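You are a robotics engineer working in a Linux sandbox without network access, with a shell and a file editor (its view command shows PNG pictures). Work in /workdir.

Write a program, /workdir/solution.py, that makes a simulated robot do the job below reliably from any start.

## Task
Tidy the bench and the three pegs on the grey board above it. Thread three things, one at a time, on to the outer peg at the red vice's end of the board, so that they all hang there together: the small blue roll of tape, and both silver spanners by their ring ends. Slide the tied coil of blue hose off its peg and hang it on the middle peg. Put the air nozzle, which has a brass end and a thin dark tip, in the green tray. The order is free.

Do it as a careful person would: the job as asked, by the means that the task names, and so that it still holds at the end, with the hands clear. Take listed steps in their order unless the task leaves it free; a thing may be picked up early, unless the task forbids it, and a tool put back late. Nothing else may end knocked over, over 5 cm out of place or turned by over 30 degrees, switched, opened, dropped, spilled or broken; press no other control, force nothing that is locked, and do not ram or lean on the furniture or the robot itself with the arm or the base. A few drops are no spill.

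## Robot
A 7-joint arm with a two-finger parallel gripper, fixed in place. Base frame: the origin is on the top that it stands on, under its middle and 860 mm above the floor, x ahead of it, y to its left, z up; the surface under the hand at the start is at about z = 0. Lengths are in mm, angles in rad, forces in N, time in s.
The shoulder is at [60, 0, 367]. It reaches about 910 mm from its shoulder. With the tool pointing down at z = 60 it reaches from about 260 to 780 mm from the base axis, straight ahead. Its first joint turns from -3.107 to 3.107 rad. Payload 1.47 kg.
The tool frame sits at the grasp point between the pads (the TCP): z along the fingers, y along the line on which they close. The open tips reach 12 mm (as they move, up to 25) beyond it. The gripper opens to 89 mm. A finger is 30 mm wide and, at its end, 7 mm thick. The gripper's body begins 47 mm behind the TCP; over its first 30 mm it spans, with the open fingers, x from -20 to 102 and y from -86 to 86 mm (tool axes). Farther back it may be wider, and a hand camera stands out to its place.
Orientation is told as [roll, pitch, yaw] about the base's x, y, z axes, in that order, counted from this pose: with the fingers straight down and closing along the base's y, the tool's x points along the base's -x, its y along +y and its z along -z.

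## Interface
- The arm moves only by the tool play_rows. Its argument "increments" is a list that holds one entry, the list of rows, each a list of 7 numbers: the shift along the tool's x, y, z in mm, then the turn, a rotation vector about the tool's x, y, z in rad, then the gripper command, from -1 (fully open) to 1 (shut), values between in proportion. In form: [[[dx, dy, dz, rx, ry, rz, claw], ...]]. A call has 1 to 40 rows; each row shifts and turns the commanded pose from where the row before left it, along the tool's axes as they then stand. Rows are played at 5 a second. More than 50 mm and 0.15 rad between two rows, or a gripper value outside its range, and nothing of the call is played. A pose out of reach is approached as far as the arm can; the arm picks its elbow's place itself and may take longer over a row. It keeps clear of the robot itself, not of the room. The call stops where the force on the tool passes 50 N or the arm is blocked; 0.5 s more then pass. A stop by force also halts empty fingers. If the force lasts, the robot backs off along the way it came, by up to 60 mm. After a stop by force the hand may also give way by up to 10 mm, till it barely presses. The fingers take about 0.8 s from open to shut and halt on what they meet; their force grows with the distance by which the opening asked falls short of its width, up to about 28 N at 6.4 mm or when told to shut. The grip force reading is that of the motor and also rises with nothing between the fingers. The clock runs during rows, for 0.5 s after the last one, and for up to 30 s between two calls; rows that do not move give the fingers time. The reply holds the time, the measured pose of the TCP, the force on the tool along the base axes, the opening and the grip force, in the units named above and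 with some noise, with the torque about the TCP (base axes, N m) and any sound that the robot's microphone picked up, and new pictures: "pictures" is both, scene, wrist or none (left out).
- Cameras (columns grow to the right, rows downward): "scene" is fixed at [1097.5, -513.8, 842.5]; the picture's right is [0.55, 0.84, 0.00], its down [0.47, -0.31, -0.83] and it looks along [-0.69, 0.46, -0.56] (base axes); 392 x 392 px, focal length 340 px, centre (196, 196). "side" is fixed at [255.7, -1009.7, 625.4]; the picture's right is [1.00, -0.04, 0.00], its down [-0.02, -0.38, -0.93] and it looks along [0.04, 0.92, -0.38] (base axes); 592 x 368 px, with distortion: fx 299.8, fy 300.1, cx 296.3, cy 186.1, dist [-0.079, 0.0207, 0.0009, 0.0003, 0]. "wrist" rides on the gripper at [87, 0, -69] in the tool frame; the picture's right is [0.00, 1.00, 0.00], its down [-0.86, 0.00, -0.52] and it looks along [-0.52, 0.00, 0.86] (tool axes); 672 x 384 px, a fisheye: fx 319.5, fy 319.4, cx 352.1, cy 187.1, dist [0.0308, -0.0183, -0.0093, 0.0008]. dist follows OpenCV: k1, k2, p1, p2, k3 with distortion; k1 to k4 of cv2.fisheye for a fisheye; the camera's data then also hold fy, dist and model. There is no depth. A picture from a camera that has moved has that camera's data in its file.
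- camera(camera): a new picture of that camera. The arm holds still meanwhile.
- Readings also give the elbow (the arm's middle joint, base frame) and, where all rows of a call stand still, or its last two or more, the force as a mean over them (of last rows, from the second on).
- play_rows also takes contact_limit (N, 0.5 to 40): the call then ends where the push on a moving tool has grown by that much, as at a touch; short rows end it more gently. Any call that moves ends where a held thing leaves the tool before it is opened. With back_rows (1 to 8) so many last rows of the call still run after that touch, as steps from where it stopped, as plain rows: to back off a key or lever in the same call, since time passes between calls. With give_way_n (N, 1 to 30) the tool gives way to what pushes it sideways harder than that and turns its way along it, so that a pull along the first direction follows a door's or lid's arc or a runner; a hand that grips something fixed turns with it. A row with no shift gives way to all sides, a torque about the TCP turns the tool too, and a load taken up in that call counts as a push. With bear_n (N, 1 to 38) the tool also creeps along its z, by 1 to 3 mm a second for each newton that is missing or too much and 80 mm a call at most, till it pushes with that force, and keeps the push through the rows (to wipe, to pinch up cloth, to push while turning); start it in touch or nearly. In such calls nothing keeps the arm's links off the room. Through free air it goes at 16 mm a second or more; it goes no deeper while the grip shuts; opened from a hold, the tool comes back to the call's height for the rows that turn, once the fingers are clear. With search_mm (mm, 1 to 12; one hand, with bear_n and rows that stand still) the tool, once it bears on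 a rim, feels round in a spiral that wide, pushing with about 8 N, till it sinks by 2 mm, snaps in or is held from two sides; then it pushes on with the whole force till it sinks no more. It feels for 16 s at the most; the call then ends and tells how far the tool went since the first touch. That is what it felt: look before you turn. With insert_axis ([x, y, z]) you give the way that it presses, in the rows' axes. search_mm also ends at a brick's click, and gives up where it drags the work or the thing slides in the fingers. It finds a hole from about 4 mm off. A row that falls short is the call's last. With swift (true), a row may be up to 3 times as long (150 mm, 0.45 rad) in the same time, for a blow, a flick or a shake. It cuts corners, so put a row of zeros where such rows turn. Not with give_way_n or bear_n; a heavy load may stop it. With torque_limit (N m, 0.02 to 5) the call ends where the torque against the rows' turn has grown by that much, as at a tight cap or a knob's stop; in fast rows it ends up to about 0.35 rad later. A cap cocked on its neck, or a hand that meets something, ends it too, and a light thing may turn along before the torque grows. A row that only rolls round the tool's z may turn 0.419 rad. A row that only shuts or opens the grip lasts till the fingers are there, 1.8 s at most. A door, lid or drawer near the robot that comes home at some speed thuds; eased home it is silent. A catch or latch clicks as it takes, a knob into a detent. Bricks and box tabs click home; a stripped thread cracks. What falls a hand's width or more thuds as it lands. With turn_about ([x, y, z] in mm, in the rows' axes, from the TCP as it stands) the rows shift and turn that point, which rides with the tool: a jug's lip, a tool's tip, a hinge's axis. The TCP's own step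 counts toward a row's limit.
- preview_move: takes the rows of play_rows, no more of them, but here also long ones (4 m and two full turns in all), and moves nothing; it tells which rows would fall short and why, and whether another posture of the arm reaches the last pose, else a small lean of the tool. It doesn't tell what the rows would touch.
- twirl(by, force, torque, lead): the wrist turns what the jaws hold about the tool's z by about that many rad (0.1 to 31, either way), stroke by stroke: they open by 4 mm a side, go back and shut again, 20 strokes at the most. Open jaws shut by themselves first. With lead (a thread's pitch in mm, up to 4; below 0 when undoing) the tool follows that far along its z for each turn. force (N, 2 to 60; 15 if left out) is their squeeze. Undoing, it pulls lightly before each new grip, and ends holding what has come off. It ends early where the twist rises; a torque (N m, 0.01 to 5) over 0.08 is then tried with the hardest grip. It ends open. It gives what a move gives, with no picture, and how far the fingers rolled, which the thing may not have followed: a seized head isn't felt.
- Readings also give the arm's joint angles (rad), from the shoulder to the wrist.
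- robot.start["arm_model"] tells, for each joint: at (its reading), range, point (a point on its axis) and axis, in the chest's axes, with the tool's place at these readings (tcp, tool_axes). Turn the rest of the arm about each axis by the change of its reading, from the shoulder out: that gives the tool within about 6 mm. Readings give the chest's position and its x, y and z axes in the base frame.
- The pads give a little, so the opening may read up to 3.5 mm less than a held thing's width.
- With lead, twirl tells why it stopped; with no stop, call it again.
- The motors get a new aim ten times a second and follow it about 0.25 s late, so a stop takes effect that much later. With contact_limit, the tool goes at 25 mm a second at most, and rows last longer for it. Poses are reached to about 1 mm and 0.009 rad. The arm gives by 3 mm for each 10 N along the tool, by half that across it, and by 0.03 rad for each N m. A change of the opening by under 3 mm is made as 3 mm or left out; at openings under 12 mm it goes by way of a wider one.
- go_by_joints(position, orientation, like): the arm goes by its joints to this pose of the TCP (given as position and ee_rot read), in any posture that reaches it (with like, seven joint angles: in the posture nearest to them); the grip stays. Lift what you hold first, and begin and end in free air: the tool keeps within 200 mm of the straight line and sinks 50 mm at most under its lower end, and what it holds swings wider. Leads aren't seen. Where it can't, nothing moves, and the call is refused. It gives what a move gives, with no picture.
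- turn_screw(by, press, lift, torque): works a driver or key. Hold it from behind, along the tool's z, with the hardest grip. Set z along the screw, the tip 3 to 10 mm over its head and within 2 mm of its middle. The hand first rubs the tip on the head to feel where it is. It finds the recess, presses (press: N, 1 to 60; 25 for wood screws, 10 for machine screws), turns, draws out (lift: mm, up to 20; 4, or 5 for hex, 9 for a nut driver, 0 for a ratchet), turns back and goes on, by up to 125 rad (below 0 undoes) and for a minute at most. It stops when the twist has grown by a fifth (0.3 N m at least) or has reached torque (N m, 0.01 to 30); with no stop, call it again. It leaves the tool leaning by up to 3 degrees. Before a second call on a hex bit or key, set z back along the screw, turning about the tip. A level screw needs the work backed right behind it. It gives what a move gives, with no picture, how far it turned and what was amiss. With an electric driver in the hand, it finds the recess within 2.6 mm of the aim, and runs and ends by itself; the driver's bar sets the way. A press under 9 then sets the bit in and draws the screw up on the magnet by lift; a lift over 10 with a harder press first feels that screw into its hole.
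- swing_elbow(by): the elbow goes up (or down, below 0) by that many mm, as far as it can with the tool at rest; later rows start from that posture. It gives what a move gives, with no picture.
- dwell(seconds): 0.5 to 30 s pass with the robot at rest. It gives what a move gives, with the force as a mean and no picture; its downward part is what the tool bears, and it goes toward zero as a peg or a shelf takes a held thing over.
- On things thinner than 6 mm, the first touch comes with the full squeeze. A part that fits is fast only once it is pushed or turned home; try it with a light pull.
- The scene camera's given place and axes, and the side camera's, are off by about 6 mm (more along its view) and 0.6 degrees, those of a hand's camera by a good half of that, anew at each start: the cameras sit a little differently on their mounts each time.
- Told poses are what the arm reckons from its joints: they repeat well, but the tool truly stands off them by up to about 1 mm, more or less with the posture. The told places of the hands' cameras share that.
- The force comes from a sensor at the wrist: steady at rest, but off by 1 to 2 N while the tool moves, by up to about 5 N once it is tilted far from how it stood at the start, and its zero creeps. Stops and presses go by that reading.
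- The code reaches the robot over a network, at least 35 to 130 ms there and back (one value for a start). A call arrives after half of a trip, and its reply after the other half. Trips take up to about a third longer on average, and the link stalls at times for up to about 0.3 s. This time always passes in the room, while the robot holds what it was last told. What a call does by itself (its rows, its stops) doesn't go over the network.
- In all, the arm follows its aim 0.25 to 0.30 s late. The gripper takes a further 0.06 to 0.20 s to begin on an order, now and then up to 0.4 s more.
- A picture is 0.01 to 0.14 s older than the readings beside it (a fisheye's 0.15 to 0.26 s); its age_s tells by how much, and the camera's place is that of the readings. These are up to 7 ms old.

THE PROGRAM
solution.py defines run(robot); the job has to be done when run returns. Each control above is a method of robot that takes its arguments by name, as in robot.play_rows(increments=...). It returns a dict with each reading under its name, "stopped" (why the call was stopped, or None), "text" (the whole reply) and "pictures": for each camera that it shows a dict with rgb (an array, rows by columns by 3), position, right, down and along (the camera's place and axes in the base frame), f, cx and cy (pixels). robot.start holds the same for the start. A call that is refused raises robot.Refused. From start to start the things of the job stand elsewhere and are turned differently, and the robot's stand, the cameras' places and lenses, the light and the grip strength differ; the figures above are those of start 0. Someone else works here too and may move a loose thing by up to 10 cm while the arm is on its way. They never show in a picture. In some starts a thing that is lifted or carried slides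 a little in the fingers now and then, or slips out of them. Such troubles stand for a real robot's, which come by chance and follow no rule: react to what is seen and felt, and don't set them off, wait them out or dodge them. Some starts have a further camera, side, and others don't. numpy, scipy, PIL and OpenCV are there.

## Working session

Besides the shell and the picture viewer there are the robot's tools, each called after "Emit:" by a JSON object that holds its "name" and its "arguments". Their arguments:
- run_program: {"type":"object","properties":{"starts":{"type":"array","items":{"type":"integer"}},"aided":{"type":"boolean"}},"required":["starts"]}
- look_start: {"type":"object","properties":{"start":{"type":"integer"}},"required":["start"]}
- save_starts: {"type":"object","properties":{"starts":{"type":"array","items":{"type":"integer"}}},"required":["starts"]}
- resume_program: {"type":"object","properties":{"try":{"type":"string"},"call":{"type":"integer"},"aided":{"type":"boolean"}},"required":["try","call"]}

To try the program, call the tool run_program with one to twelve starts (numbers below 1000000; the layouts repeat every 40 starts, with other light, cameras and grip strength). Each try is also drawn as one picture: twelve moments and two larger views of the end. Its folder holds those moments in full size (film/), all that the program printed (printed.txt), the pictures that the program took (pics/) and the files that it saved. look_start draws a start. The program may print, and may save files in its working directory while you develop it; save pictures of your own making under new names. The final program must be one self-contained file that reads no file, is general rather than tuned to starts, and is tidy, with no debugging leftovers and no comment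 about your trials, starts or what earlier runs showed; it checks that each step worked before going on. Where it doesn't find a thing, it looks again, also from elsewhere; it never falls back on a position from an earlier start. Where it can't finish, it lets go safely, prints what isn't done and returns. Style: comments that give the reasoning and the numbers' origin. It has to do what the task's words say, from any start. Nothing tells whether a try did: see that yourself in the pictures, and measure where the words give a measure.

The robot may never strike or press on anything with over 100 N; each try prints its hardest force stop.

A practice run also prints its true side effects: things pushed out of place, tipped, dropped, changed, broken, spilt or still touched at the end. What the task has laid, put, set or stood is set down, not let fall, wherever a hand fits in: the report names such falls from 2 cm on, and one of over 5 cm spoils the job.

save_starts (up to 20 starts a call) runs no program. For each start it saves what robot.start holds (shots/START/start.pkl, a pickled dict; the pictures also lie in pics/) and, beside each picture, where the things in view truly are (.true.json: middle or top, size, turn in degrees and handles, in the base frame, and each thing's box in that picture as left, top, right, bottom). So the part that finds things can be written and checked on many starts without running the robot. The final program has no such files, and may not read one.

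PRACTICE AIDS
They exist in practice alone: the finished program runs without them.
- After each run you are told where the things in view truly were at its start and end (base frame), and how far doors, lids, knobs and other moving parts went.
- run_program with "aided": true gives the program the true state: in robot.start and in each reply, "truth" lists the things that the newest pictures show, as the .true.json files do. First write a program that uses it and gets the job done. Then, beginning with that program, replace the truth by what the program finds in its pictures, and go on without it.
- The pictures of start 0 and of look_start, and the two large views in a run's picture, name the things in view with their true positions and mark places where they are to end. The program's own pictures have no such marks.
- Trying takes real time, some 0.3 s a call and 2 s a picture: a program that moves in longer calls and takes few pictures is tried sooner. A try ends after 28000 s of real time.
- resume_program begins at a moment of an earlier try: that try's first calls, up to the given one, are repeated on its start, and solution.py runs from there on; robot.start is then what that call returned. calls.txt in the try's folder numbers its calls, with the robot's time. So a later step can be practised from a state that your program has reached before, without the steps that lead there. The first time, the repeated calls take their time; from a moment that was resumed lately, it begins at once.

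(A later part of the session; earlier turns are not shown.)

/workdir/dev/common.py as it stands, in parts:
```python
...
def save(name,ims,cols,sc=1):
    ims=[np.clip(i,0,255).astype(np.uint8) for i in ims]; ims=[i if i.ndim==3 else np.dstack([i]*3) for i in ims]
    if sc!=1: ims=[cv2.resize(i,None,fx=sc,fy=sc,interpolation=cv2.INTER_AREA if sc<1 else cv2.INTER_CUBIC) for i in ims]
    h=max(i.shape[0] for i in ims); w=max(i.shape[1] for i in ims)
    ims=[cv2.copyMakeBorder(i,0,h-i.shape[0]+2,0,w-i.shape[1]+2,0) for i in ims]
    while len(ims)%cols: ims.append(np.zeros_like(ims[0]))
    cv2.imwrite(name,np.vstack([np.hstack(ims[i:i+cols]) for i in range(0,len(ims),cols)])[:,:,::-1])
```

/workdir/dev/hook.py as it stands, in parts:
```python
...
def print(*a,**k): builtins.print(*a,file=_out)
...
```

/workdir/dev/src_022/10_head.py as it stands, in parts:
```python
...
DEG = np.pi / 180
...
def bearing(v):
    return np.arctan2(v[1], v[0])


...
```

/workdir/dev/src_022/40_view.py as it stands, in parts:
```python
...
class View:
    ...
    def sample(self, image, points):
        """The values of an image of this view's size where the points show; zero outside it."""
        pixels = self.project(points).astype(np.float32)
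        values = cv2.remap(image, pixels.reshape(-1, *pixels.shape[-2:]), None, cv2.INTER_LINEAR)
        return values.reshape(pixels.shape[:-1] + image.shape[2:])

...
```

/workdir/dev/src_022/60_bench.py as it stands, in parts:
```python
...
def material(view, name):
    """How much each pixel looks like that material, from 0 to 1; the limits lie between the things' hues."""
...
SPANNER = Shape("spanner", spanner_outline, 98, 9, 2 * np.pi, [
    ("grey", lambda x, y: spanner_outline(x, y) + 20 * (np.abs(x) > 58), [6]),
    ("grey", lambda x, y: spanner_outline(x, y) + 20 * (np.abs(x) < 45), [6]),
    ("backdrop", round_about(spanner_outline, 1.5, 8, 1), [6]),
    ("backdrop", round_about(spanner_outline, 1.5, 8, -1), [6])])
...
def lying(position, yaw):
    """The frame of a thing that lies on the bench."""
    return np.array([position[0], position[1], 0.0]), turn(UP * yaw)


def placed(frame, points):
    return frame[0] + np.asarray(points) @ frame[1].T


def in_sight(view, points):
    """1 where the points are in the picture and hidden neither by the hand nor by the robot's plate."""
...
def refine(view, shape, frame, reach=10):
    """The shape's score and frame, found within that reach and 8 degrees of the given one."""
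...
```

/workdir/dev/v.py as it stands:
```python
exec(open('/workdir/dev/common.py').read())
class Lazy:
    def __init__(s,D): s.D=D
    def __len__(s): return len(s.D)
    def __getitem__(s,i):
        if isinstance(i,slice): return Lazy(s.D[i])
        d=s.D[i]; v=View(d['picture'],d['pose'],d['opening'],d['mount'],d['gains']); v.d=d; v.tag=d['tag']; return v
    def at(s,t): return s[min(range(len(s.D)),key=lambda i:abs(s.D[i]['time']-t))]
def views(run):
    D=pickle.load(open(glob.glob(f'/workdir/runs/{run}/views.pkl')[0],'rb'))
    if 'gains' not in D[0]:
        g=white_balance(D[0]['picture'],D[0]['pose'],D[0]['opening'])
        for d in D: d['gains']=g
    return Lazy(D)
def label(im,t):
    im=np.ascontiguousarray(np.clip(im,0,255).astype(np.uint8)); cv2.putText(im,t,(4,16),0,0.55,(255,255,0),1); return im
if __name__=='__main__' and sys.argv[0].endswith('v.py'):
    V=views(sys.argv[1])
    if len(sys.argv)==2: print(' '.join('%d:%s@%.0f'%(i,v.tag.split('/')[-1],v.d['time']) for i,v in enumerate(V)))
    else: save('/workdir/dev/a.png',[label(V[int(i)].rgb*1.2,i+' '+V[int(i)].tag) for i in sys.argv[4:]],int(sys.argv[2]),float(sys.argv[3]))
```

View /workdir/dev/a.png

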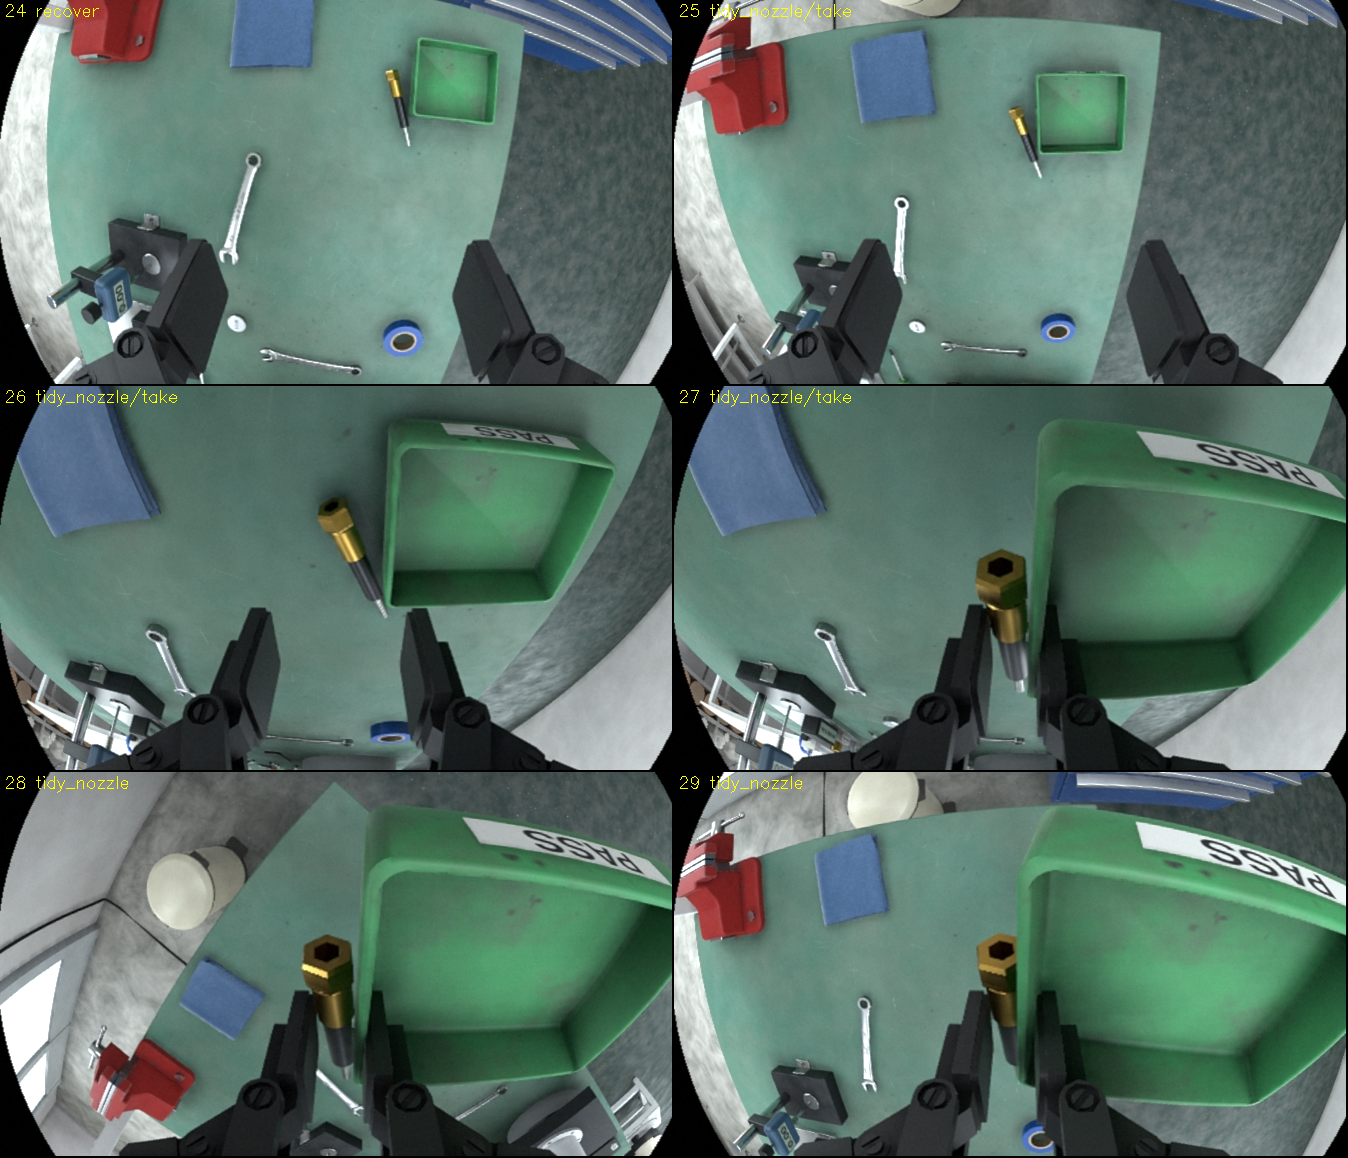

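```bash
cd /workdir && for s in nozzle spanner tape; do echo $s; grep -h "grip $s" runs/01[2-5]*/log.txt runs/022*/log.txt | awk '{for(i=1;i<=NF;i++) if($i=="w") printf "%.0f\n", $(i+1)}' | sort -n | uniq -c | tr '\n' ';'; echo; done; cut -c1-200 runs/022_start46/log.txt | sed -n '/hang(spanner 1)/,$p' | grep -v 'spanners_hanging\|tape_hanging\|settle\|row 6: the force' | head -120; python3 dev/v.py 022_start46 | cut -c1-2500
```

```text
nozzle
     49 12;      2 13;     31 14;      1 18;
spanner
    150 13;     13 14;
tape
     21 60;     22 61;     36 62;
 301.4  > hang(spanner 1)
 301.4   > choose_peg()
 301.4   > take(spanner )
 312.2    begin() = Way(0.0 cr0.0 end=[519.9 227.8  26.2] z=[   0.    0. -100.] x62 n=3) 
 313.0    spot spanner [510.6 210.1   0. ]/62 -> [507.  210.2   0. ]/62 0.92
 326.3    spot spanner [507.  210.2   0. ]/62 -> [506.5 209.1   0. ]/62 0.91
 332.9     stop: stopped in row 9: the force on the tool changed by as much as was aske F [-0.5  0.   0.4] at [516.7 226.4  23.9]
 340.0    fit_ring() = [0.82 [-21.2   1.2  25.1]/0] 
 340.0    grip spanner True w 13.2 moved [-1.2  1.2 -1.1] [0. 3. 0.]
 343.8   > thread(52.50)
 354.6    begin() = Way(0.0 cr0.0 end=[469.5 580.1 404.4] z=[  1. 100.   5.] x-90 n=6) 
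 355.5    fit_ring() = [0.76 [-20.    0.8  26.2]/0] 
 355.5    grip spanner True w 13.2 moved [ 1.2 -0.4  1.1] [ 0. -3.  0.]
 366.6    stop: stopped in row 39: the force on the tool changed by as much as was ask F [-0.2 -0.1 -0.1] at [468.9 556.5 405.5]
 367.9    stop: stopped in row 3: the force on the tool changed by as much as was aske F [0.3 0.  0.1] at [469.3 556.6 405.2]
 392.0  > hang(spanner 2)
 392.0   > take(spanner )
 404.0    begin() = Way(0.6 cr0.0 end=[306.9  68.7  26.2] z=[   0.    0. -100.] x-25 n=5) 
 404.9    spot spanner [288.8  77.3   0. ]/-25 -> [290.1  75.5   0. ]/-25 0.87
 417.4    spot spanner [290.1  75.5   0. ]/-25 -> None 
 437.4    round [290.1  75.5   0. ] {'spanner': ['0.84 [289.1  77.1   0. ]/-25'], 'tape': ['0.88 [360.4 -74.6   0. ]/0'], 'nozzle': ['0.88 [572.7  21.8   0. ]/-58'], 'tray': ['0.85 [571.9  23.1   0. ]
 447.1    begin() = Way(2.0 cr0.0 end=[307.3  68.7  26.2] z=[   0.    0. -100.] x-5 n=3) 
 447.9    spot spanner [289.1  77.1   0. ]/-25 -> [290.3  75.8   0. ]/-25 0.85
 460.9    spot spanner [290.3  75.8   0. ]/-25 -> [288.3  76.    0. ]/-26 0.83
 467.4     stop: stopped in row 8: the force on the tool changed by as much as was aske F [-0.3  0.1  0. ] at [306.7  67.3  23.7]
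 473.7    stop: stopped in row 6: the held thing left the tool; the commanded pose is  F [-0.2 -0.1 -0.3] at [306.2  67.8  72.9]
 473.7   ! take(spanner ) Failed('stopped in row 6: the held thing left the tool; the commanded pose is now the measured one')
 473.7  ! hang(spanner 2) Failed('stopped in row 6: the held thing left the tool; the commanded pose is now the measured one')
 473.7  > recover()
 491.1   round [306.4  67.8  72.8] {'spanner': ['0.91 [288.1  73.    0. ]/0'], 'tape': ['0.88 [360.4 -74.9   0. ]/0'], 'nozzle': ['0.88 [572.7  21.8   0. ]/-58'], 'tray': ['0.85 [571.9  23.1   0. ]/80
 491.1  > hang(spanner 2)
 491.1   > take(spanner )
 500.6    begin() = Way(0.0 cr0.0 end=[308.1  73.   26.2] z=[   0.    0. -100.] x0 n=3) 
 501.4    spot spanner [288.1  73.    0. ]/0 -> [289.5  72.5   0. ]/-0 0.88
 513.9    spot spanner [289.5  72.5   0. ]/-0 -> [287.1  72.    0. ]/-0 0.87
 520.4     stop: stopped in row 8: the force on the tool changed by as much as was aske F [-0.5  0.1  0.7] at [307.9  71.7  25.1]
 528.2    fit_ring() = [0.64 [-22.4   1.   26.2]/0] 
 528.2    grip spanner True w 13.2 moved [-2.4  1.   0. ] [0. 0. 0.]
 532.2   > thread(39.50)
 539.5     SWING from [1.85, -0.7, -0.78, 2.31, 2.4, -0.89, -1.94] to [1.39, 0.12, -0.89, 2.08, 1.93, 1.2, -2.2] got [1.64, -0.39, -0.77, 2.26, 2.12, -0.12, -1.9] [462.1 332.7 435. ]
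 539.5    ! begin() Failed('the held thing left the tool; the commanded pose is now the measured one')
 539.5   ! thread(39.50) Failed('the held thing left the tool; the commanded pose is now the measured one')
 539.5  ! hang(spanner 2) Failed('the held thing left the tool; the commanded pose is now the measured one')
 539.5  > recover()
 550.9   round [462.3 332.4 435. ] {'spanner': ['0.82 [635.3 334.2   0. ]/16'], 'tape': ['0.88 [360.4 -74.9   0. ]/0'], 'nozzle': ['0.88 [572.7  21.8   0. ]/-58'], 'tray': ['0.85 [571.9  23.1   0. ]/8
 550.9  > hang(spanner 2)
 550.9   > take(spanner )
 560.1    begin() = Way(1.6 cr0.7 end=[639.4 335.3  29.3] z=[ 25.   7. -97.] x16 n=3) 
 561.0    spot spanner [635.3 334.2   0. ]/16 -> [637.7 334.4   0. ]/15 0.91
 573.0    spot spanner [637.7 334.4   0. ]/15 -> [636.  334.3   0. ]/15 0.90
 579.5     stop: stopped in row 9: the force on the tool changed by as much as was aske F [0.  0.1 0.5] at [640.4 336.2  27. ]
 586.1    stop: stopped in row 9: the held thing left the tool; the commanded pose is  F [-0.2  0.1 -0.3] at [623.1 330.5  96.5]
 586.1   ! take(spanner ) Failed('stopped in row 9: the held thing left the tool; the commanded pose is now the measured one')
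 586.1  ! hang(spanner 2) Failed('stopped in row 9: the held thing left the tool; the commanded pose is now the measured one')
 586.1  > recover()
 601.7   round [623.2 330.5  96.4] {'spanner': ['0.92 [625.5 317.    0. ]/-6'], 'tape': ['0.88 [360.4 -74.9   0. ]/0'], 'nozzle': ['0.88 [572.7  21.8   0. ]/-58'], 'tray': ['0.85 [571.9  23.1   0. ]/8
 601.7  > hang(spanner 2)
 601.7   > take(spanner )
 611.8    begin() = Way(0.8 cr0.1 end=[644.6 315.1  29.3] z=[ 26.  -3. -97.] x-6 n=3) 
 612.6    spot spanner [625.5 317.    0. ]/-6 -> [626.9 316.1   0. ]/-6 0.91
 624.6    spot spanner [626.9 316.1   0. ]/-6 -> [625.4 316.3   0. ]/-6 0.93
 631.0     stop: stopped in row 9: the force on the tool changed by as much as was aske F [-0.6 -0.2  0.1] at [643.6 314.2  27. ]
 638.1    fit_ring() = [0.97 [-26.8   1.   23.1]/0] 
 638.1    grip spanner True w 13.2 moved [-0.6  1.  -0.2] [0. 0. 0.]
 641.9   > thread(39.50)
 643.5     SWING from [0.69, 0.48, -0.17, 1.52, -0.1, 0.94, 0.7] to [0.6, 0.25, -0.24, 1.6, 0.23, 0.99, 0.08] got [0.63, 0.42, -0.13, 1.54, -0.04, 0.96, 0.55] [627.3 303.8 332.6]
 643.5    ! begin() Failed('the held thing left the tool; the commanded pose is now the measured one')
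 643.5   ! thread(39.50) Failed('the held thing left the tool; the commanded pose is now the measured one')
 643.5  ! hang(spanner 2) Failed('the held thing left the tool; the commanded pose is now the measured one')
 643.5  > recover()
 649.1   round [627.3 303.7 332.5] {'spanner': ['0.90 [614.1 293.3   0. ]/-5'], 'tape': ['0.88 [360.4 -74.9   0. ]/0'], 'nozzle': ['0.88 [572.7  21.8   0. ]/-58'], 'tray': ['0.85 [571.9  23.1   0. ]/8
 649.1  > hang(spanner 2)
 649.1   > take(spanner )
 658.1    begin() = Way(0.0 cr0.0 end=[634.  291.6  26.2] z=[   0.    0. -100.] x-5 n=3) 
 658.9    spot spanner [614.1 293.3   0. ]/-5 -> [615.1 291.7   0. ]/-5 0.90
 671.4    spot spanner [615.1 291.7   0. ]/-5 -> [612.9 292.2   0. ]/-5 0.84
 678.1     stop: stopped in row 9: the force on the tool changed by as much as was aske F [-0.5 -0.3  0.6] at [632.9 290.7  24.1]
 685.9    fit_ring() = [0.76 [-21.3   0.8  25.9]/0] 
 685.9    grip spanner True w 13.2 moved [-1.3  0.8 -0.4] [0. 1. 0.]
 689.2    stop: stopped in row 13: the held thing left the tool; the commanded pose is F [-0.2  0.1 -0.2] at [634.2 290.4 282.8]
 689.2   ! take(spanner ) Failed('stopped in row 13: the held thing left the tool; the commanded pose is now the measured one')
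 689.2  ! hang(spanner 2) Failed('stopped in row 13: the held thing left the tool; the commanded pose is now the measured one')
 689.2  > recover()
 714.1   round [634.4 290.5 283. ] {'spanner': [], 'tape': ['0.88 [360.4 -74.9   0. ]/0'], 'nozzle': ['0.88 [572.7  21.8   0. ]/-58'], 'tray': ['0.85 [571.9  23.1   0. ]/80']}
 714.1  > hang(spanner 2)
 714.1   > take(spanner )
 735.4    round [634.4 290.5 283. ] {'spanner': [], 'tape': ['0.88 [360.4 -74.9   0. ]/0'], 'nozzle': ['0.88 [572.7  21.8   0. ]/-58'], 'tray': ['0.85 [571.9  23.1   0. ]/80']}
 735.4    > survey( 0)
 856.2    seen {'spanner': [], 'tape': ['0.88 [360.4 -74.9   0. ]/0'], 'nozzle': ['0.88 [572.7  21.8   0. ]/-58'], 'tray': ['0.86 [572.6  24.9   0. ]/80']} vice (np.float64(27584.0), array([729.7, 444
 856.2    > survey( 0.38)
1003.3    seen {'spanner': [], 'tape': ['0.88 [360.4 -74.9   0. ]/0'], 'nozzle': ['0.88 [572.7  21.8   0. ]/-58'], 'tray': ['0.86 [572.6  24.9   0. ]/80']} vice (np.float64(28544.0), array([728.4, 452
1003.3   ! take(spanner ) Missing('no spanner is to be seen on the bench')
1003.3  ! hang(spanner 2) Missing('no spanner is to be seen on the bench')
1003.3  > hang(tape 1)
1003.3   > take(tape )
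1019.3    begin() = Way(0.0 cr0.0 end=[360.4 -74.9  22.2] z=[   0.    0. -100.] x60 n=3) 
1020.1    spot tape [360.4 -74.9   0. ]/0 -> [358.1 -74.7   0. ]/0 0.88
1031.2    spot tape [358.1 -74.7   0. ]/0 -> [358.2 -75.4   0. ]/0 0.93
1037.0     stop: stopped in row 9: the force on the tool changed by as much as was aske F [ 0.1 -0.2  0.4] at [358.3 -76.   14.6]
1047.3    grip tape True w 61.6 moved [ 0.5  0.6 -0. ] [0. 0. 0.]
1050.8   > thread(34)
1061.2    begin() = Way(0.0 cr0.0 end=[470.  570.5 458.5] z=[  1. 100.   0.] x-0 n=6) 
1062.0    grip tape True w 61.6 moved [-0.7 -0.2 -0. ] [ 0.  0. -0.]
1075.8    stop: stopped in row 14: the force on the tool changed by as much as was ask F [-0.4 -0.6  0.6] at [470.6 571.2 447.9]
1094.2  > move_coil()
1105.0   look_at_coil() = 1 
1105.0  > tidy_nozzle()
1115.5    round [572.6  24.9   0. ] {'spanner': [], 'tape': [], 'nozzle': ['0.90 [572.7  22.2   0. ]/-58'], 'tray': ['0.86 [572.6  24.9   0. ]/80']}
1115.5   nozzle_in_tray() = True cpu3
1115.5  > hang(spanner 1)
1131.6  > hang(spanner 2)
1131.6   > take(spanner )
1159.2    round [634.4 290.5 283. ] {'spanner': [], 'tape': [], 'nozzle': ['0.90 [572.7  22.2   0. ]/-58'], 'tray': ['0.86 [572.6  24.9   0. ]/80']}
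1159.2    > survey( 0)
1279.3    seen {'spanner': [], 'tape': [], 'nozzle': ['0.90 [572.7  22.2   0. ]/-58'], 'tray': ['0.86 [572.6  24.9   0. ]/80']} vice (np.float64(28544.0), array([728.4, 452.7,   3. ]))
1279.3    > survey( 0.38)
1385.9     SWING from [2.39, -0.6, -0.39, 2.57, -0.4, 0.64, 0.29] to [-1.27, 0.0, -0.69, 2.07, 0.0, 0.54, -0.0] got [-0.94, -0.0, -1.01, 2.08, -0.0, 0.55, 0.0] [-159.  -534.8  386.9]
1447.5    seen {'spanner': [], 'tape': [], 'nozzle': ['0.90 [572.7  22.2   0. ]/-58'], 'tray': ['0.86 [572.6  24.9   0. ]/80']} vice (np.float64(28800.0), array([727.4, 451.3,   3. ]))
1447.5   ! take(spanner ) Missing('no spanner is to be seen on the bench')
1447.5  ! hang(spanner 2) Missing('no spanner is to be seen on the bench')
0:find_board@1 1:find_board@16 2:find_board@20 3:find_board@23 4:find_board@30 5:measure_peg@36 6:measure_peg@40 7:measure_peg@44 8:measure_peg@49 9:measure_peg@52 10:look_at_coil@60 11:look_at_coil@65 12:move_coil@88 13:look_at_coil@103 14:look_at_coil@106 15:survey@117 16:survey@124 17:survey@131 18:survey@138 19:survey@147 20:survey@155 21:take@170 22:take@182 23:recover@218 24:take@234 25:take@246 26:take@260 27:tidy_nozzle@272 28:tidy_nozzle@282 29:tidy_nozzle@283 30:nozzle_in_tray@301 31:take@313 32:take@326 33:take@340 34:thread@356 35:hang@392 36:take@405 37:take@417 38:take@437 39:take@448 40:take@461 41:recover@491 42:take@501 43:take@514 44:take@528 45:recover@551 46:take@561 47:take@573 48:recover@602 49:take@613 50:take@625 51:take@638 52:recover@649 53:take@659 54:take@671 55:take@686 56:recover@698 57:recover@706 58:recover@714 59:take@721 60:take@729 61:take@735 62:survey@742 63:survey@749 64:survey@756 65:survey@763 66:survey@772 67:survey@779 68:survey@788 69:survey@795 70:survey@812 71:survey@820 72:survey@830 73:survey@838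 74:survey@845 75:survey@856 76:survey@873 77:survey@882 78:survey@888 79:survey@894 80:survey@905 81:survey@913 82:survey@927 83:survey@934 84:survey@941 85:survey@948 86:survey@966 87:survey@971 88:survey@987 89:survey@995 90:survey@1003 91:take@1020 92:take@1031 93:take@1047 94:thread@1062 95:hang@1094 96:look_at_coil@1101 97:look_at_coil@1105 98:nozzle_in_tray@1116 99:hang@1132 100:take@1143 101:take@1151 102:take@1159 103:survey@1166 104:survey@1173 105:survey@1179 106:survey@1185 107:survey@1193 108:survey@1201 109:survey@1215 110:survey@1222 111:survey@1236 112:survey@1244 113:survey@1254 114:survey@1262 115:survey@1270 116:survey@1279 117:survey@1296 118:survey@1304 119:survey@1311 120:survey@1317 121:survey@1325 122:survey@1333 123:survey@1343 124:survey@1350 125:survey@1360 126:survey@1366 127:survey@1388 128:survey@1396 129:survey@1415 130:survey@1431 131:survey@1439 132:survey@1448
```

```bash
cd /workdir && python3 dev/v.py 022_start46 2 1 36 37 56 57 58 52
```

```text
(no output)
```

View /workdir/dev/a.png

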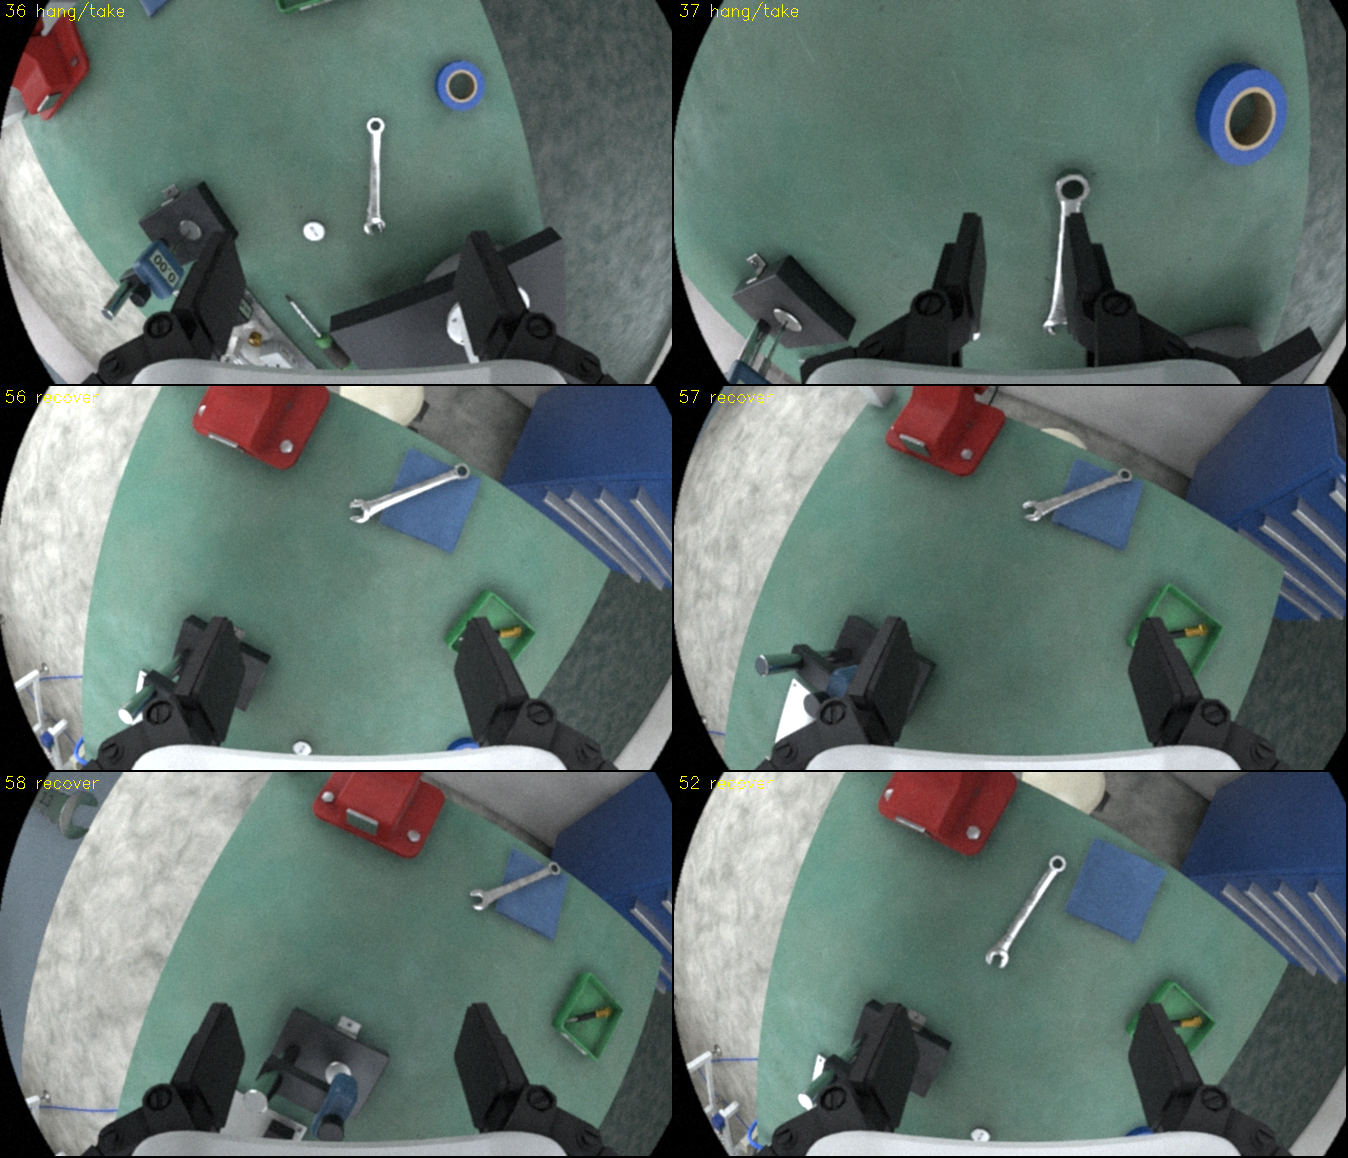

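```bash
cd /workdir && cat > dev/t.py <<'E'
import glob,re
n=0
for f in sorted(glob.glob('runs/01[2-5]_*/log.txt')+glob.glob('runs/022_*/log.txt')):
    L=open(f).read().splitlines(); thing=None; out=[]
    for i,l in enumerate(L):
        m=re.search(r'> take\((\w+)',l)
        if m: thing=m.group(1)
        if '> move_coil' in l: thing='coil'
        if '> recover' in l and re.search('left the tool|slipped',L[i-1]):
            for k in L[i+1:i+6]:
                m=re.search(r'round (\[[^\]]*\]) (.*)',k)
                if m:
                    d=eval(m.group(2)); out.append('%s@%s->%s'%(thing,re.sub(r'\.\d*','',re.sub(r'\s+',' ',m.group(1))),[re.sub(r'\s+',' ',re.sub(r'(\d\d)\.\d*',r'\1',x)) for x in d[thing]])); break
            else: out.append(thing+' ?')
    n+=1
    if out: print(f.split('/')[1],len(out)); [print('    ',o) for o in out]
print(n)
E
python3 dev/t.py
```

```text
Traceback (most recent call last):
  File "/workdir/dev/t.py", line 13, in <module>
    d=eval(m.group(2)); out.append('%s@%s->%s'%(thing,re.sub(r'\.\d*','',re.sub(r'\s+',' ',m.group(1))),[re.sub(r'\s+',' ',re.sub(r'(\d\d)\.\d*',r'\1',x)) for x in d[thing]])); break
                                                                                                                                                                    ~^^^^^^^
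KeyError: 'coil'
```

```bash
cd /workdir && cut -c1-170 runs/022_start49/log.txt | grep -n 'spot\|begin\|!\|round\|take' | sed -n 1,70p; python3 dev/v.py 022_start49 | tr ' ' '\n' | grep take | tr '\n' ' '
```

```text
8:  73.0   begin() = Way(0.0 cr0.0 end=[360.9 465.5 380.5] z=[  1. 100.   0.] x-1 n=8) 
14: 162.8   > take(nozzle )
15: 177.3    begin() = Way(3.0 cr0.6 end=[451.5 378.7  29.5] z=[-26.  66. -71.] x112 n=3) 
16: 178.9    spot nozzle [441.7 403.2   0. ]/112 -> [441.2 402.6   0. ]/112 0.97
17: 191.2    spot nozzle [441.2 402.6   0. ]/112 -> [441.  404.5   0. ]/113 0.97
21: 213.5   begin() = Way(1.8 cr0.0 end=[536.6 -86.5  44.2] z=[ 15.  57. -81.] x75 n=3) 
22: 224.7   spot tray [541.3 -64.5   0. ]/34 -> [537.6 -65.3   0. ]/35 0.69
26: 248.2    round [537.6 -65.3   0. ] {'spanner': ['0.92 [515.  176.6   0. ]/-176', '0.85 [227.2 132.    0. ]/86'], 'tape': ['0.88 [313.7  17.3   0. ]/0'], 'nozzle': ['0.86
30: 248.2   > take(spanner )
31: 264.1    begin() = Way(0.0 cr0.0 end=[495.1 175.2  26.2] z=[   0.    0. -100.] x-176 n=3) 
32: 265.0    spot spanner [515.  176.6   0. ]/-176 -> [517.  172.1   0. ]/-176 0.93
33: 277.6    spot spanner [517.  172.1   0. ]/-176 -> [518.  172.4   0. ]/-176 0.94
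39: 308.6    begin() = Way(0.0 cr0.0 end=[468.9 580.5 405. ] z=[  1. 100.   0.] x0 n=6) 
46: 350.5   > take(spanner )
47: 363.8    begin() = Way(0.8 cr0.0 end=[228.6 152.7  29.3] z=[ -2. -26. -97.] x86 n=3) 
48: 364.6    spot spanner [227.2 132.    0. ]/86 -> None 
52: 399.8    round [227.2 132.    0. ] {'spanner': ['0.61 [225.7 130.6   0. ]/85'], 'tape': ['0.90 [312.1  16.3   0. ]/0'], 'nozzle': ['0.86 [534.1 -63.4   0. ]/78'], 'tray'
53: 410.3    begin() = Way(0.8 cr0.0 end=[227.3 151.2  29.3] z=[ -2. -26. -97.] x85 n=3) 
54: 411.2    spot spanner [225.7 130.6   0. ]/85 -> None 
56: 431.6    round [225.7 130.6   0. ] {'spanner': ['0.59 [225.5 130.4   0. ]/85'], 'tape': ['0.90 [312.   16.2   0. ]/0'], 'nozzle': ['0.86 [534.1 -63.4   0. ]/78'], 'tray'
57: 442.1    begin() = Way(0.8 cr0.0 end=[227.2 151.   29.3] z=[ -2. -26. -97.] x85 n=3) 
58: 442.9    spot spanner [225.5 130.4   0. ]/85 -> None 
61: 482.0    round [225.5 130.4   0. ] {'spanner': ['0.55 [225.7 130.8   0. ]/85'], 'tape': ['0.90 [312.1  16.3   0. ]/0'], 'nozzle': ['0.86 [534.1 -63.4   0. ]/78'], 'tray'
62: 492.3    begin() = Way(0.8 cr0.0 end=[227.4 151.5  29.3] z=[ -2. -26. -97.] x85 n=3) 
63: 493.2    spot spanner [225.7 130.8   0. ]/85 -> None 
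67: 516.5    round [225.7 130.8   0. ] {'spanner': ['0.59 [225.4 130.5   0. ]/85'], 'tape': ['0.90 [311.9  16.4   0. ]/0'], 'nozzle': ['0.86 [534.1 -63.4   0. ]/78'], 'tray'
68: 526.4    begin() = Way(0.8 cr0.0 end=[227.  151.2  29.3] z=[ -2. -26. -97.] x85 n=3) 
69: 527.3    spot spanner [225.4 130.5   0. ]/85 -> None 
71: 550.6    round [225.4 130.5   0. ] {'spanner': ['0.57 [225.5 130.6   0. ]/85'], 'tape': ['0.90 [311.9  16.4   0. ]/0'], 'nozzle': ['0.86 [534.1 -63.4   0. ]/78'], 'tray'
72: 561.0    begin() = Way(0.8 cr0.0 end=[227.1 151.3  29.3] z=[ -2. -26. -97.] x85 n=3) 
73: 561.9    spot spanner [225.5 130.6   0. ]/85 -> None 
75: 582.3    round [225.5 130.6   0. ] {'spanner': ['0.59 [225.4 130.4   0. ]/85'], 'tape': ['0.90 [312.   16.2   0. ]/0'], 'nozzle': ['0.86 [534.1 -63.4   0. ]/78'], 'tray'
76: 592.6    begin() = Way(0.8 cr0.0 end=[227.1 151.   29.3] z=[ -2. -26. -97.] x85 n=3) 
77: 593.5    spot spanner [225.4 130.4   0. ]/85 -> None 
78: 593.5   ! take(spanner ) Failed('the spanner was never where it had been seen')
79: 593.5  ! hang(spanner 2) Failed('the spanner was never where it had been seen')
82: 596.0   > take(spanner )
84: 617.9    round [225.4 130.4   0. ] {'spanner': ['0.59 [225.3 130.6   0. ]/85'], 'tape': ['0.90 [312.   16.2   0. ]/0'], 'nozzle': ['0.86 [534.1 -63.4   0. ]/78'], 'tray'
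85: 628.6    begin() = Way(0.4 cr0.0 end=[228.1 165.5  26.2] z=[   0.    0. -100.] x85 n=3) 
86: 629.5    spot spanner [225.3 130.6   0. ]/85 -> None 
88: 650.0    round [225.3 130.6   0. ] {'spanner': ['0.57 [225.2 130.6   0. ]/85'], 'tape': ['0.90 [312.   16.2   0. ]/0'], 'nozzle': ['0.86 [534.1 -63.4   0. ]/78'], 'tray'
89: 660.7    begin() = Way(0.6 cr0.0 end=[226.9 150.5  26.2] z=[   0.    0. -100.] x85 n=5) 
90: 661.5    spot spanner [225.2 130.6   0. ]/85 -> None 
93: 704.7    round [225.2 130.6   0. ] {'spanner': ['0.58 [225.3 130.9   0. ]/85'], 'tape': ['0.90 [312.   16.2   0. ]/0'], 'nozzle': ['0.86 [534.1 -63.4   0. ]/78'], 'tray'
94: 715.5    begin() = Way(0.6 cr0.0 end=[226.9 150.9  26.2] z=[   0.    0. -100.] x85 n=5) 
95: 716.3    spot spanner [225.3 130.9   0. ]/85 -> None 
97: 738.1    round [225.3 130.9   0. ] {'spanner': ['0.56 [225.3 130.5   0. ]/85'], 'tape': ['0.90 [312.   16.2   0. ]/0'], 'nozzle': ['0.86 [534.1 -63.4   0. ]/78'], 'tray'
98: 748.6    begin() = Way(0.4 cr0.0 end=[228.1 165.4  26.2] z=[   0.    0. -100.] x85 n=3) 
99: 749.5    spot spanner [225.3 130.5   0. ]/85 -> None 
101: 771.6    round [225.3 130.5   0. ] {'spanner': ['0.57 [225.5 130.3   0. ]/85'], 'tape': ['0.90 [312.   16.2   0. ]/0'], 'nozzle': ['0.86 [534.1 -63.4   0. ]/78'], 'tray'
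102: 780.9    begin() = Way(0.6 cr0.0 end=[227.1 150.3  26.2] z=[   0.    0. -100.] x85 n=5) 
103: 781.7    spot spanner [225.5 130.3   0. ]/85 -> None 
105: 805.8    round [225.5 130.3   0. ] {'spanner': ['0.58 [225.7 130.2   0. ]/85'], 'tape': ['0.90 [312.   16.2   0. ]/0'], 'nozzle': ['0.86 [534.1 -63.4   0. ]/78'], 'tray'
106: 816.3    begin() = Way(0.0 cr0.0 end=[227.3 150.1  26.2] z=[   0.    0. -100.] x85 n=3) 
107: 817.2    spot spanner [225.7 130.2   0. ]/85 -> None 
110: 858.6    round [225.7 130.2   0. ] {'spanner': ['0.57 [225.4 130.9   0. ]/85'], 'tape': ['0.90 [312.   16.2   0. ]/0'], 'nozzle': ['0.86 [534.1 -63.4   0. ]/78'], 'tray'
111: 869.1    begin() = Way(0.0 cr0.0 end=[227.1 150.8  26.2] z=[   0.    0. -100.] x85 n=3) 
112: 869.9    spot spanner [225.4 130.9   0. ]/85 -> None 
113: 869.9   ! take(spanner ) Failed('the spanner was never where it had been seen')
114: 869.9  ! hang(spanner 2) Failed('the spanner was never where it had been seen')
117: 872.4   > take(spanner )
121: 927.8    round [225.4 130.9   0. ] {'spanner': ['0.89 [225.8 130.1   0. ]/85'], 'tape': ['0.90 [312.   16.2   0. ]/0'], 'nozzle': ['0.91 [535.8 -64.3   0. ]/77'], 'tray'
122: 943.1    begin() = Way(1.4 cr0.0 end=[227.5 150.8  29.3] z=[ -2. -26. -97.] x85 n=5) 
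123: 944.8    spot spanner [225.8 130.1   0. ]/85 -> None 
125: 973.8    round [225.8 130.1   0. ] {'spanner': ['0.69 [225.3 131.6   0. ]/85'], 'tape': ['0.90 [312.   16.2   0. ]/0'], 'nozzle': ['0.91 [535.8 -64.3   0. ]/77'], 'tray'
126: 990.3    begin() = Way(1.4 cr0.0 end=[226.9 152.2  29.3] z=[ -2. -26. -97.] x85 n=5) 
127: 991.2    spot spanner [225.3 131.6   0. ]/85 -> None 
129:1011.7    round [225.3 131.6   0. ] {'spanner': ['0.55 [225.4 130.6   0. ]/85'], 'tape': ['0.90 [312.   16.2   0. ]/0'], 'nozzle': ['0.91 [535.8 -64.3   0. ]/77'], 'tray'
130:1023.1    begin() = Way(1.4 cr0.0 end=[227.1 151.3  29.3] z=[ -2. -26. -97.] x85 n=5) 
131:1024.0    spot spanner [225.4 130.6   0. ]/85 -> [224.3 129.8   0. ]/86 0.56
21:take@179 22:take@191 23:take@205 28:take@265 29:take@278 30:take@293 33:take@365 34:take@400 35:take@411 36:take@432 37:take@443 38:take@482 39:take@493 40:take@516 41:take@527 42:take@551 43:take@562 44:take@582 45:take@594 46:take@618 47:take@630 48:take@650 49:take@662 50:take@705 51:take@716 52:take@738 53:take@750 54:take@772 55:take@782 56:take@806 57:take@817 58:take@859 59:take@870 60:take@894 61:take@928 62:take@945 63:take@974 64:take@991 65:take@1012 66:take@1024 67:take@1038 68:take@1058 71:take@1130 72:take@1142 73:take@1157 
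```

```bash
cd /workdir && sed -i 's/for x in d\[thing\]/for x in d.get(thing,[])/' dev/t.py && python3 dev/t.py; python3 dev/v.py 022_start49 2 1 33 34 61 67
```

```text
013_start11 1
     coil@[ 485 -419 438]->[]
013_start17 2
     coil@[ 185 -514 83]->[]
     coil@[ 195 -517 52]->[]
013_start34 1
     coil@[412 -96 81]->[]
013_start39 1
     coil@[468 504 409 ]->[]
014_start56 1
     nozzle@[535 218 345]->['0.80 [605 231 0. ]/19']
014_start74 2
     nozzle@[549 88 258]->['0.97 [528 99 0. ]/-122']
     tape@[ 353 -102 311]->['0.88 [ 337 -110 0. ]/0']
015_start40 1
     nozzle@[589 -58 316 ]->['0.94 [561 -48 0. ]/15']
015_start42 4
     nozzle@[477 452 74]->['0.95 [498 474 0. ]/-131']
     nozzle@[482 454 92]->['0.96 [588 444 0. ]/-86']
     spanner@[499 399 293]->['0.92 [505 427 0. ]/-175', '0.87 [226 88 0. ]/-5']
     spanner@[494 422 55]->['0.92 [507 425 0. ]/-175', '0.87 [226 88 0. ]/-5']
015_start63 1
     spanner@[570 453 486]->[]
015_start64 1
     nozzle@[ 678 -124 106]->['0.79 [ 729 -150 0. ]/-151']
015_start69 3
     spanner@[534 159 317]->['0.87 [529 177 0. ]/5', '0.79 [329 79 0. ]/59']
     spanner@[568 507 420]->[]
     tape@[344 -62 301]->['0.85 [302 -70 0. ]/0']
015_start73 1
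     tape@[375 -10 154 ]->['0.88 [373 -14 0. ]/0']
022_start46 6
     nozzle@[336 196 93]->['0.96 [305 204 0. ]/-70']
     spanner@[306 67 72]->['0.91 [288 73 0. ]/0']
     spanner@[462 332 435 ]->['0.82 [635 334 0. ]/16']
     spanner@[623 330 96]->['0.92 [625 317 0. ]/-6']
     spanner@[627 303 332]->['0.90 [614 293 0. ]/-5']
     spanner@[634 290 283 ]->[]
022_start48 2
     nozzle@[414 454 83]->['0.98 [505 447 0. ]/72']
     nozzle@[505 444 55 ]->['0.96 [486 450 0. ]/79']
022_start52 1
     nozzle@[ 601 -134 172]->['0.87 [628 -86 0. ]/155']
022_start54 1
     nozzle@[512 302 307]->['0.97 [513 258 0. ]/-72']
022_start55 4
     spanner@[431 176 96]->['0.88 [424 166 0. ]/59', '0.83 [255 119 0. ]/165']
     spanner@[519 474 447]->['0.83 [255 119 0. ]/165']
     spanner@[256 118 215]->['0.74 [273 113 0. ]/169']
     spanner@[273 113 307]->['0.76 [289 108 0. ]/175']
022_start59 3
     nozzle@[629 83 95]->['0.95 [656 23 0. ]/22']
     nozzle@[638 3 387]->[]
     spanner@[518 535 403]->[]
022_start74 2
     spanner@[496 -80 172]->['0.89 [508 -57 0. ]/-135']
     spanner@[615 94 422]->[]
38
```

View /workdir/dev/a.png

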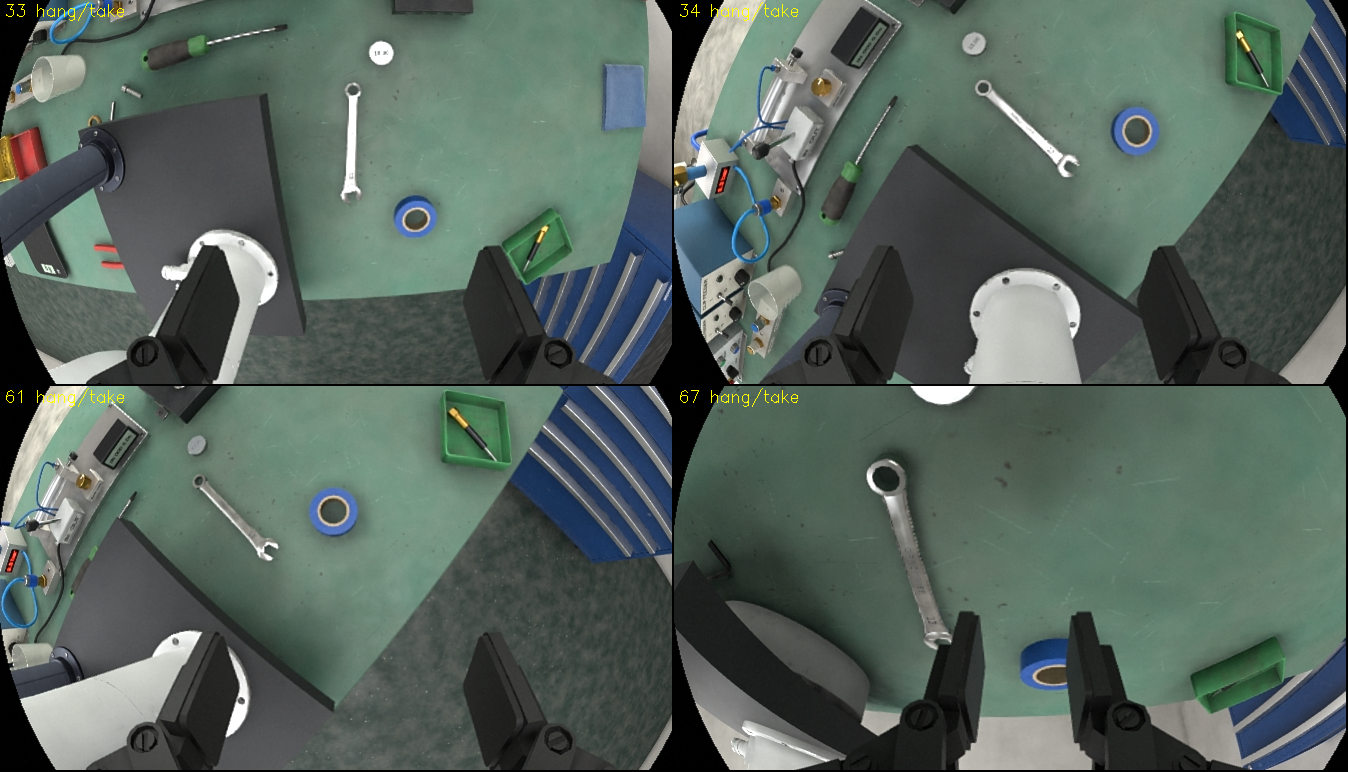

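```bash
cd /workdir && cat > dev/t.py <<'E'
exec(open('/workdir/dev/v.py').read())
V=views('022_start49'); ims=[]
print(V[0].d['gains'])
for i in (33,34,61):
    v=V[i]; fr=lying([225.5,130.5],85*DEG)
    s,f=refine(v,SPANNER,fr); print(i,s,f[0],bearing(f[1][:,0])/DEG)
    g=np.stack(np.meshgrid(np.arange(-110,110,.5),np.arange(-30,30,.5)),-1); P=placed(f,np.dstack([g,np.full(g.shape[:2],6)]))
    ims+=[v.sample(v.rgb,P),v.sample(material(v,'grey'),P)*255,v.sample(material(v,'backdrop'),P)*255,in_sight(v,P)*255]
    print(v.sample(v.rgb,placed(f,[[[0,y,6] for y in range(-10,11,2)]]))[0].round().tolist()); print(v.sample(v.green,placed(f,[[[0,y,6] for y in range(-14,15,2)]])), v.sample(v.blue,placed(f,[[[0,y,6] for y in range(-14,15,2)]])))
save('dev/a.png',ims,2,1.4)
E
python3 dev/t.py
```

```text
[1.   1.   1.03]
33 0.4655746519565582 [225.63 130.35   0.  ] 85.24946591258049
[[86.0, 98.0, 89.0], [84.0, 93.0, 85.0], [122.0, 126.0, 121.0], [212.0, 213.0, 211.0], [244.0, 244.0, 244.0], [232.0, 232.0, 233.0], [245.0, 246.0, 246.0], [253.0, 254.0, 253.0], [166.0, 170.0, 167.0], [89.0, 98.0, 92.0], [84.0, 95.0, 88.0]]
[[ 0.11  0.1   0.09  0.07  0.02 -0.   -0.   -0.01 -0.    0.    0.01  0.05  0.08  0.09  0.09]] [[0.08 0.07 0.06 0.04 0.02 0.01 0.01 0.01 0.   0.   0.02 0.06 0.07 0.07 0.07]]
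34 0.6159273982048035 [225.68 130.55   0.  ] 85.31743153929712
[[74.0, 86.0, 78.0], [75.0, 84.0, 77.0], [89.0, 92.0, 87.0], [164.0, 165.0, 162.0], [215.0, 216.0, 215.0], [197.0, 198.0, 198.0], [224.0, 224.0, 223.0], [220.0, 221.0, 219.0], [109.0, 113.0, 109.0], [62.0, 71.0, 65.0], [71.0, 82.0, 74.0]]
[[ 0.12  0.11  0.1   0.08  0.03 -0.   -0.01 -0.01 -0.01 -0.01  0.01  0.07  0.09  0.09  0.1 ]] [[0.07 0.07 0.07 0.05 0.01 0.01 0.02 0.03 0.02 0.02 0.03 0.06 0.07 0.07 0.07]]
61 0.8919598460197449 [225.93 130.36   0.  ] 85.30241277813911
[[76.0, 90.0, 79.0], [79.0, 90.0, 81.0], [115.0, 119.0, 110.0], [124.0, 125.0, 117.0], [111.0, 110.0, 104.0], [105.0, 105.0, 100.0], [120.0, 121.0, 115.0], [174.0, 175.0, 170.0], [164.0, 167.0, 162.0], [78.0, 86.0, 78.0], [70.0, 81.0, 72.0]]
[[0.12 0.12 0.12 0.09 0.04 0.02 0.01 0.01 0.01 0.   0.01 0.06 0.1  0.11 0.11]] [[ 0.07  0.07  0.06  0.03 -0.01 -0.03 -0.03 -0.02 -0.01  0.    0.01  0.04  0.06  0.07  0.07]]
```

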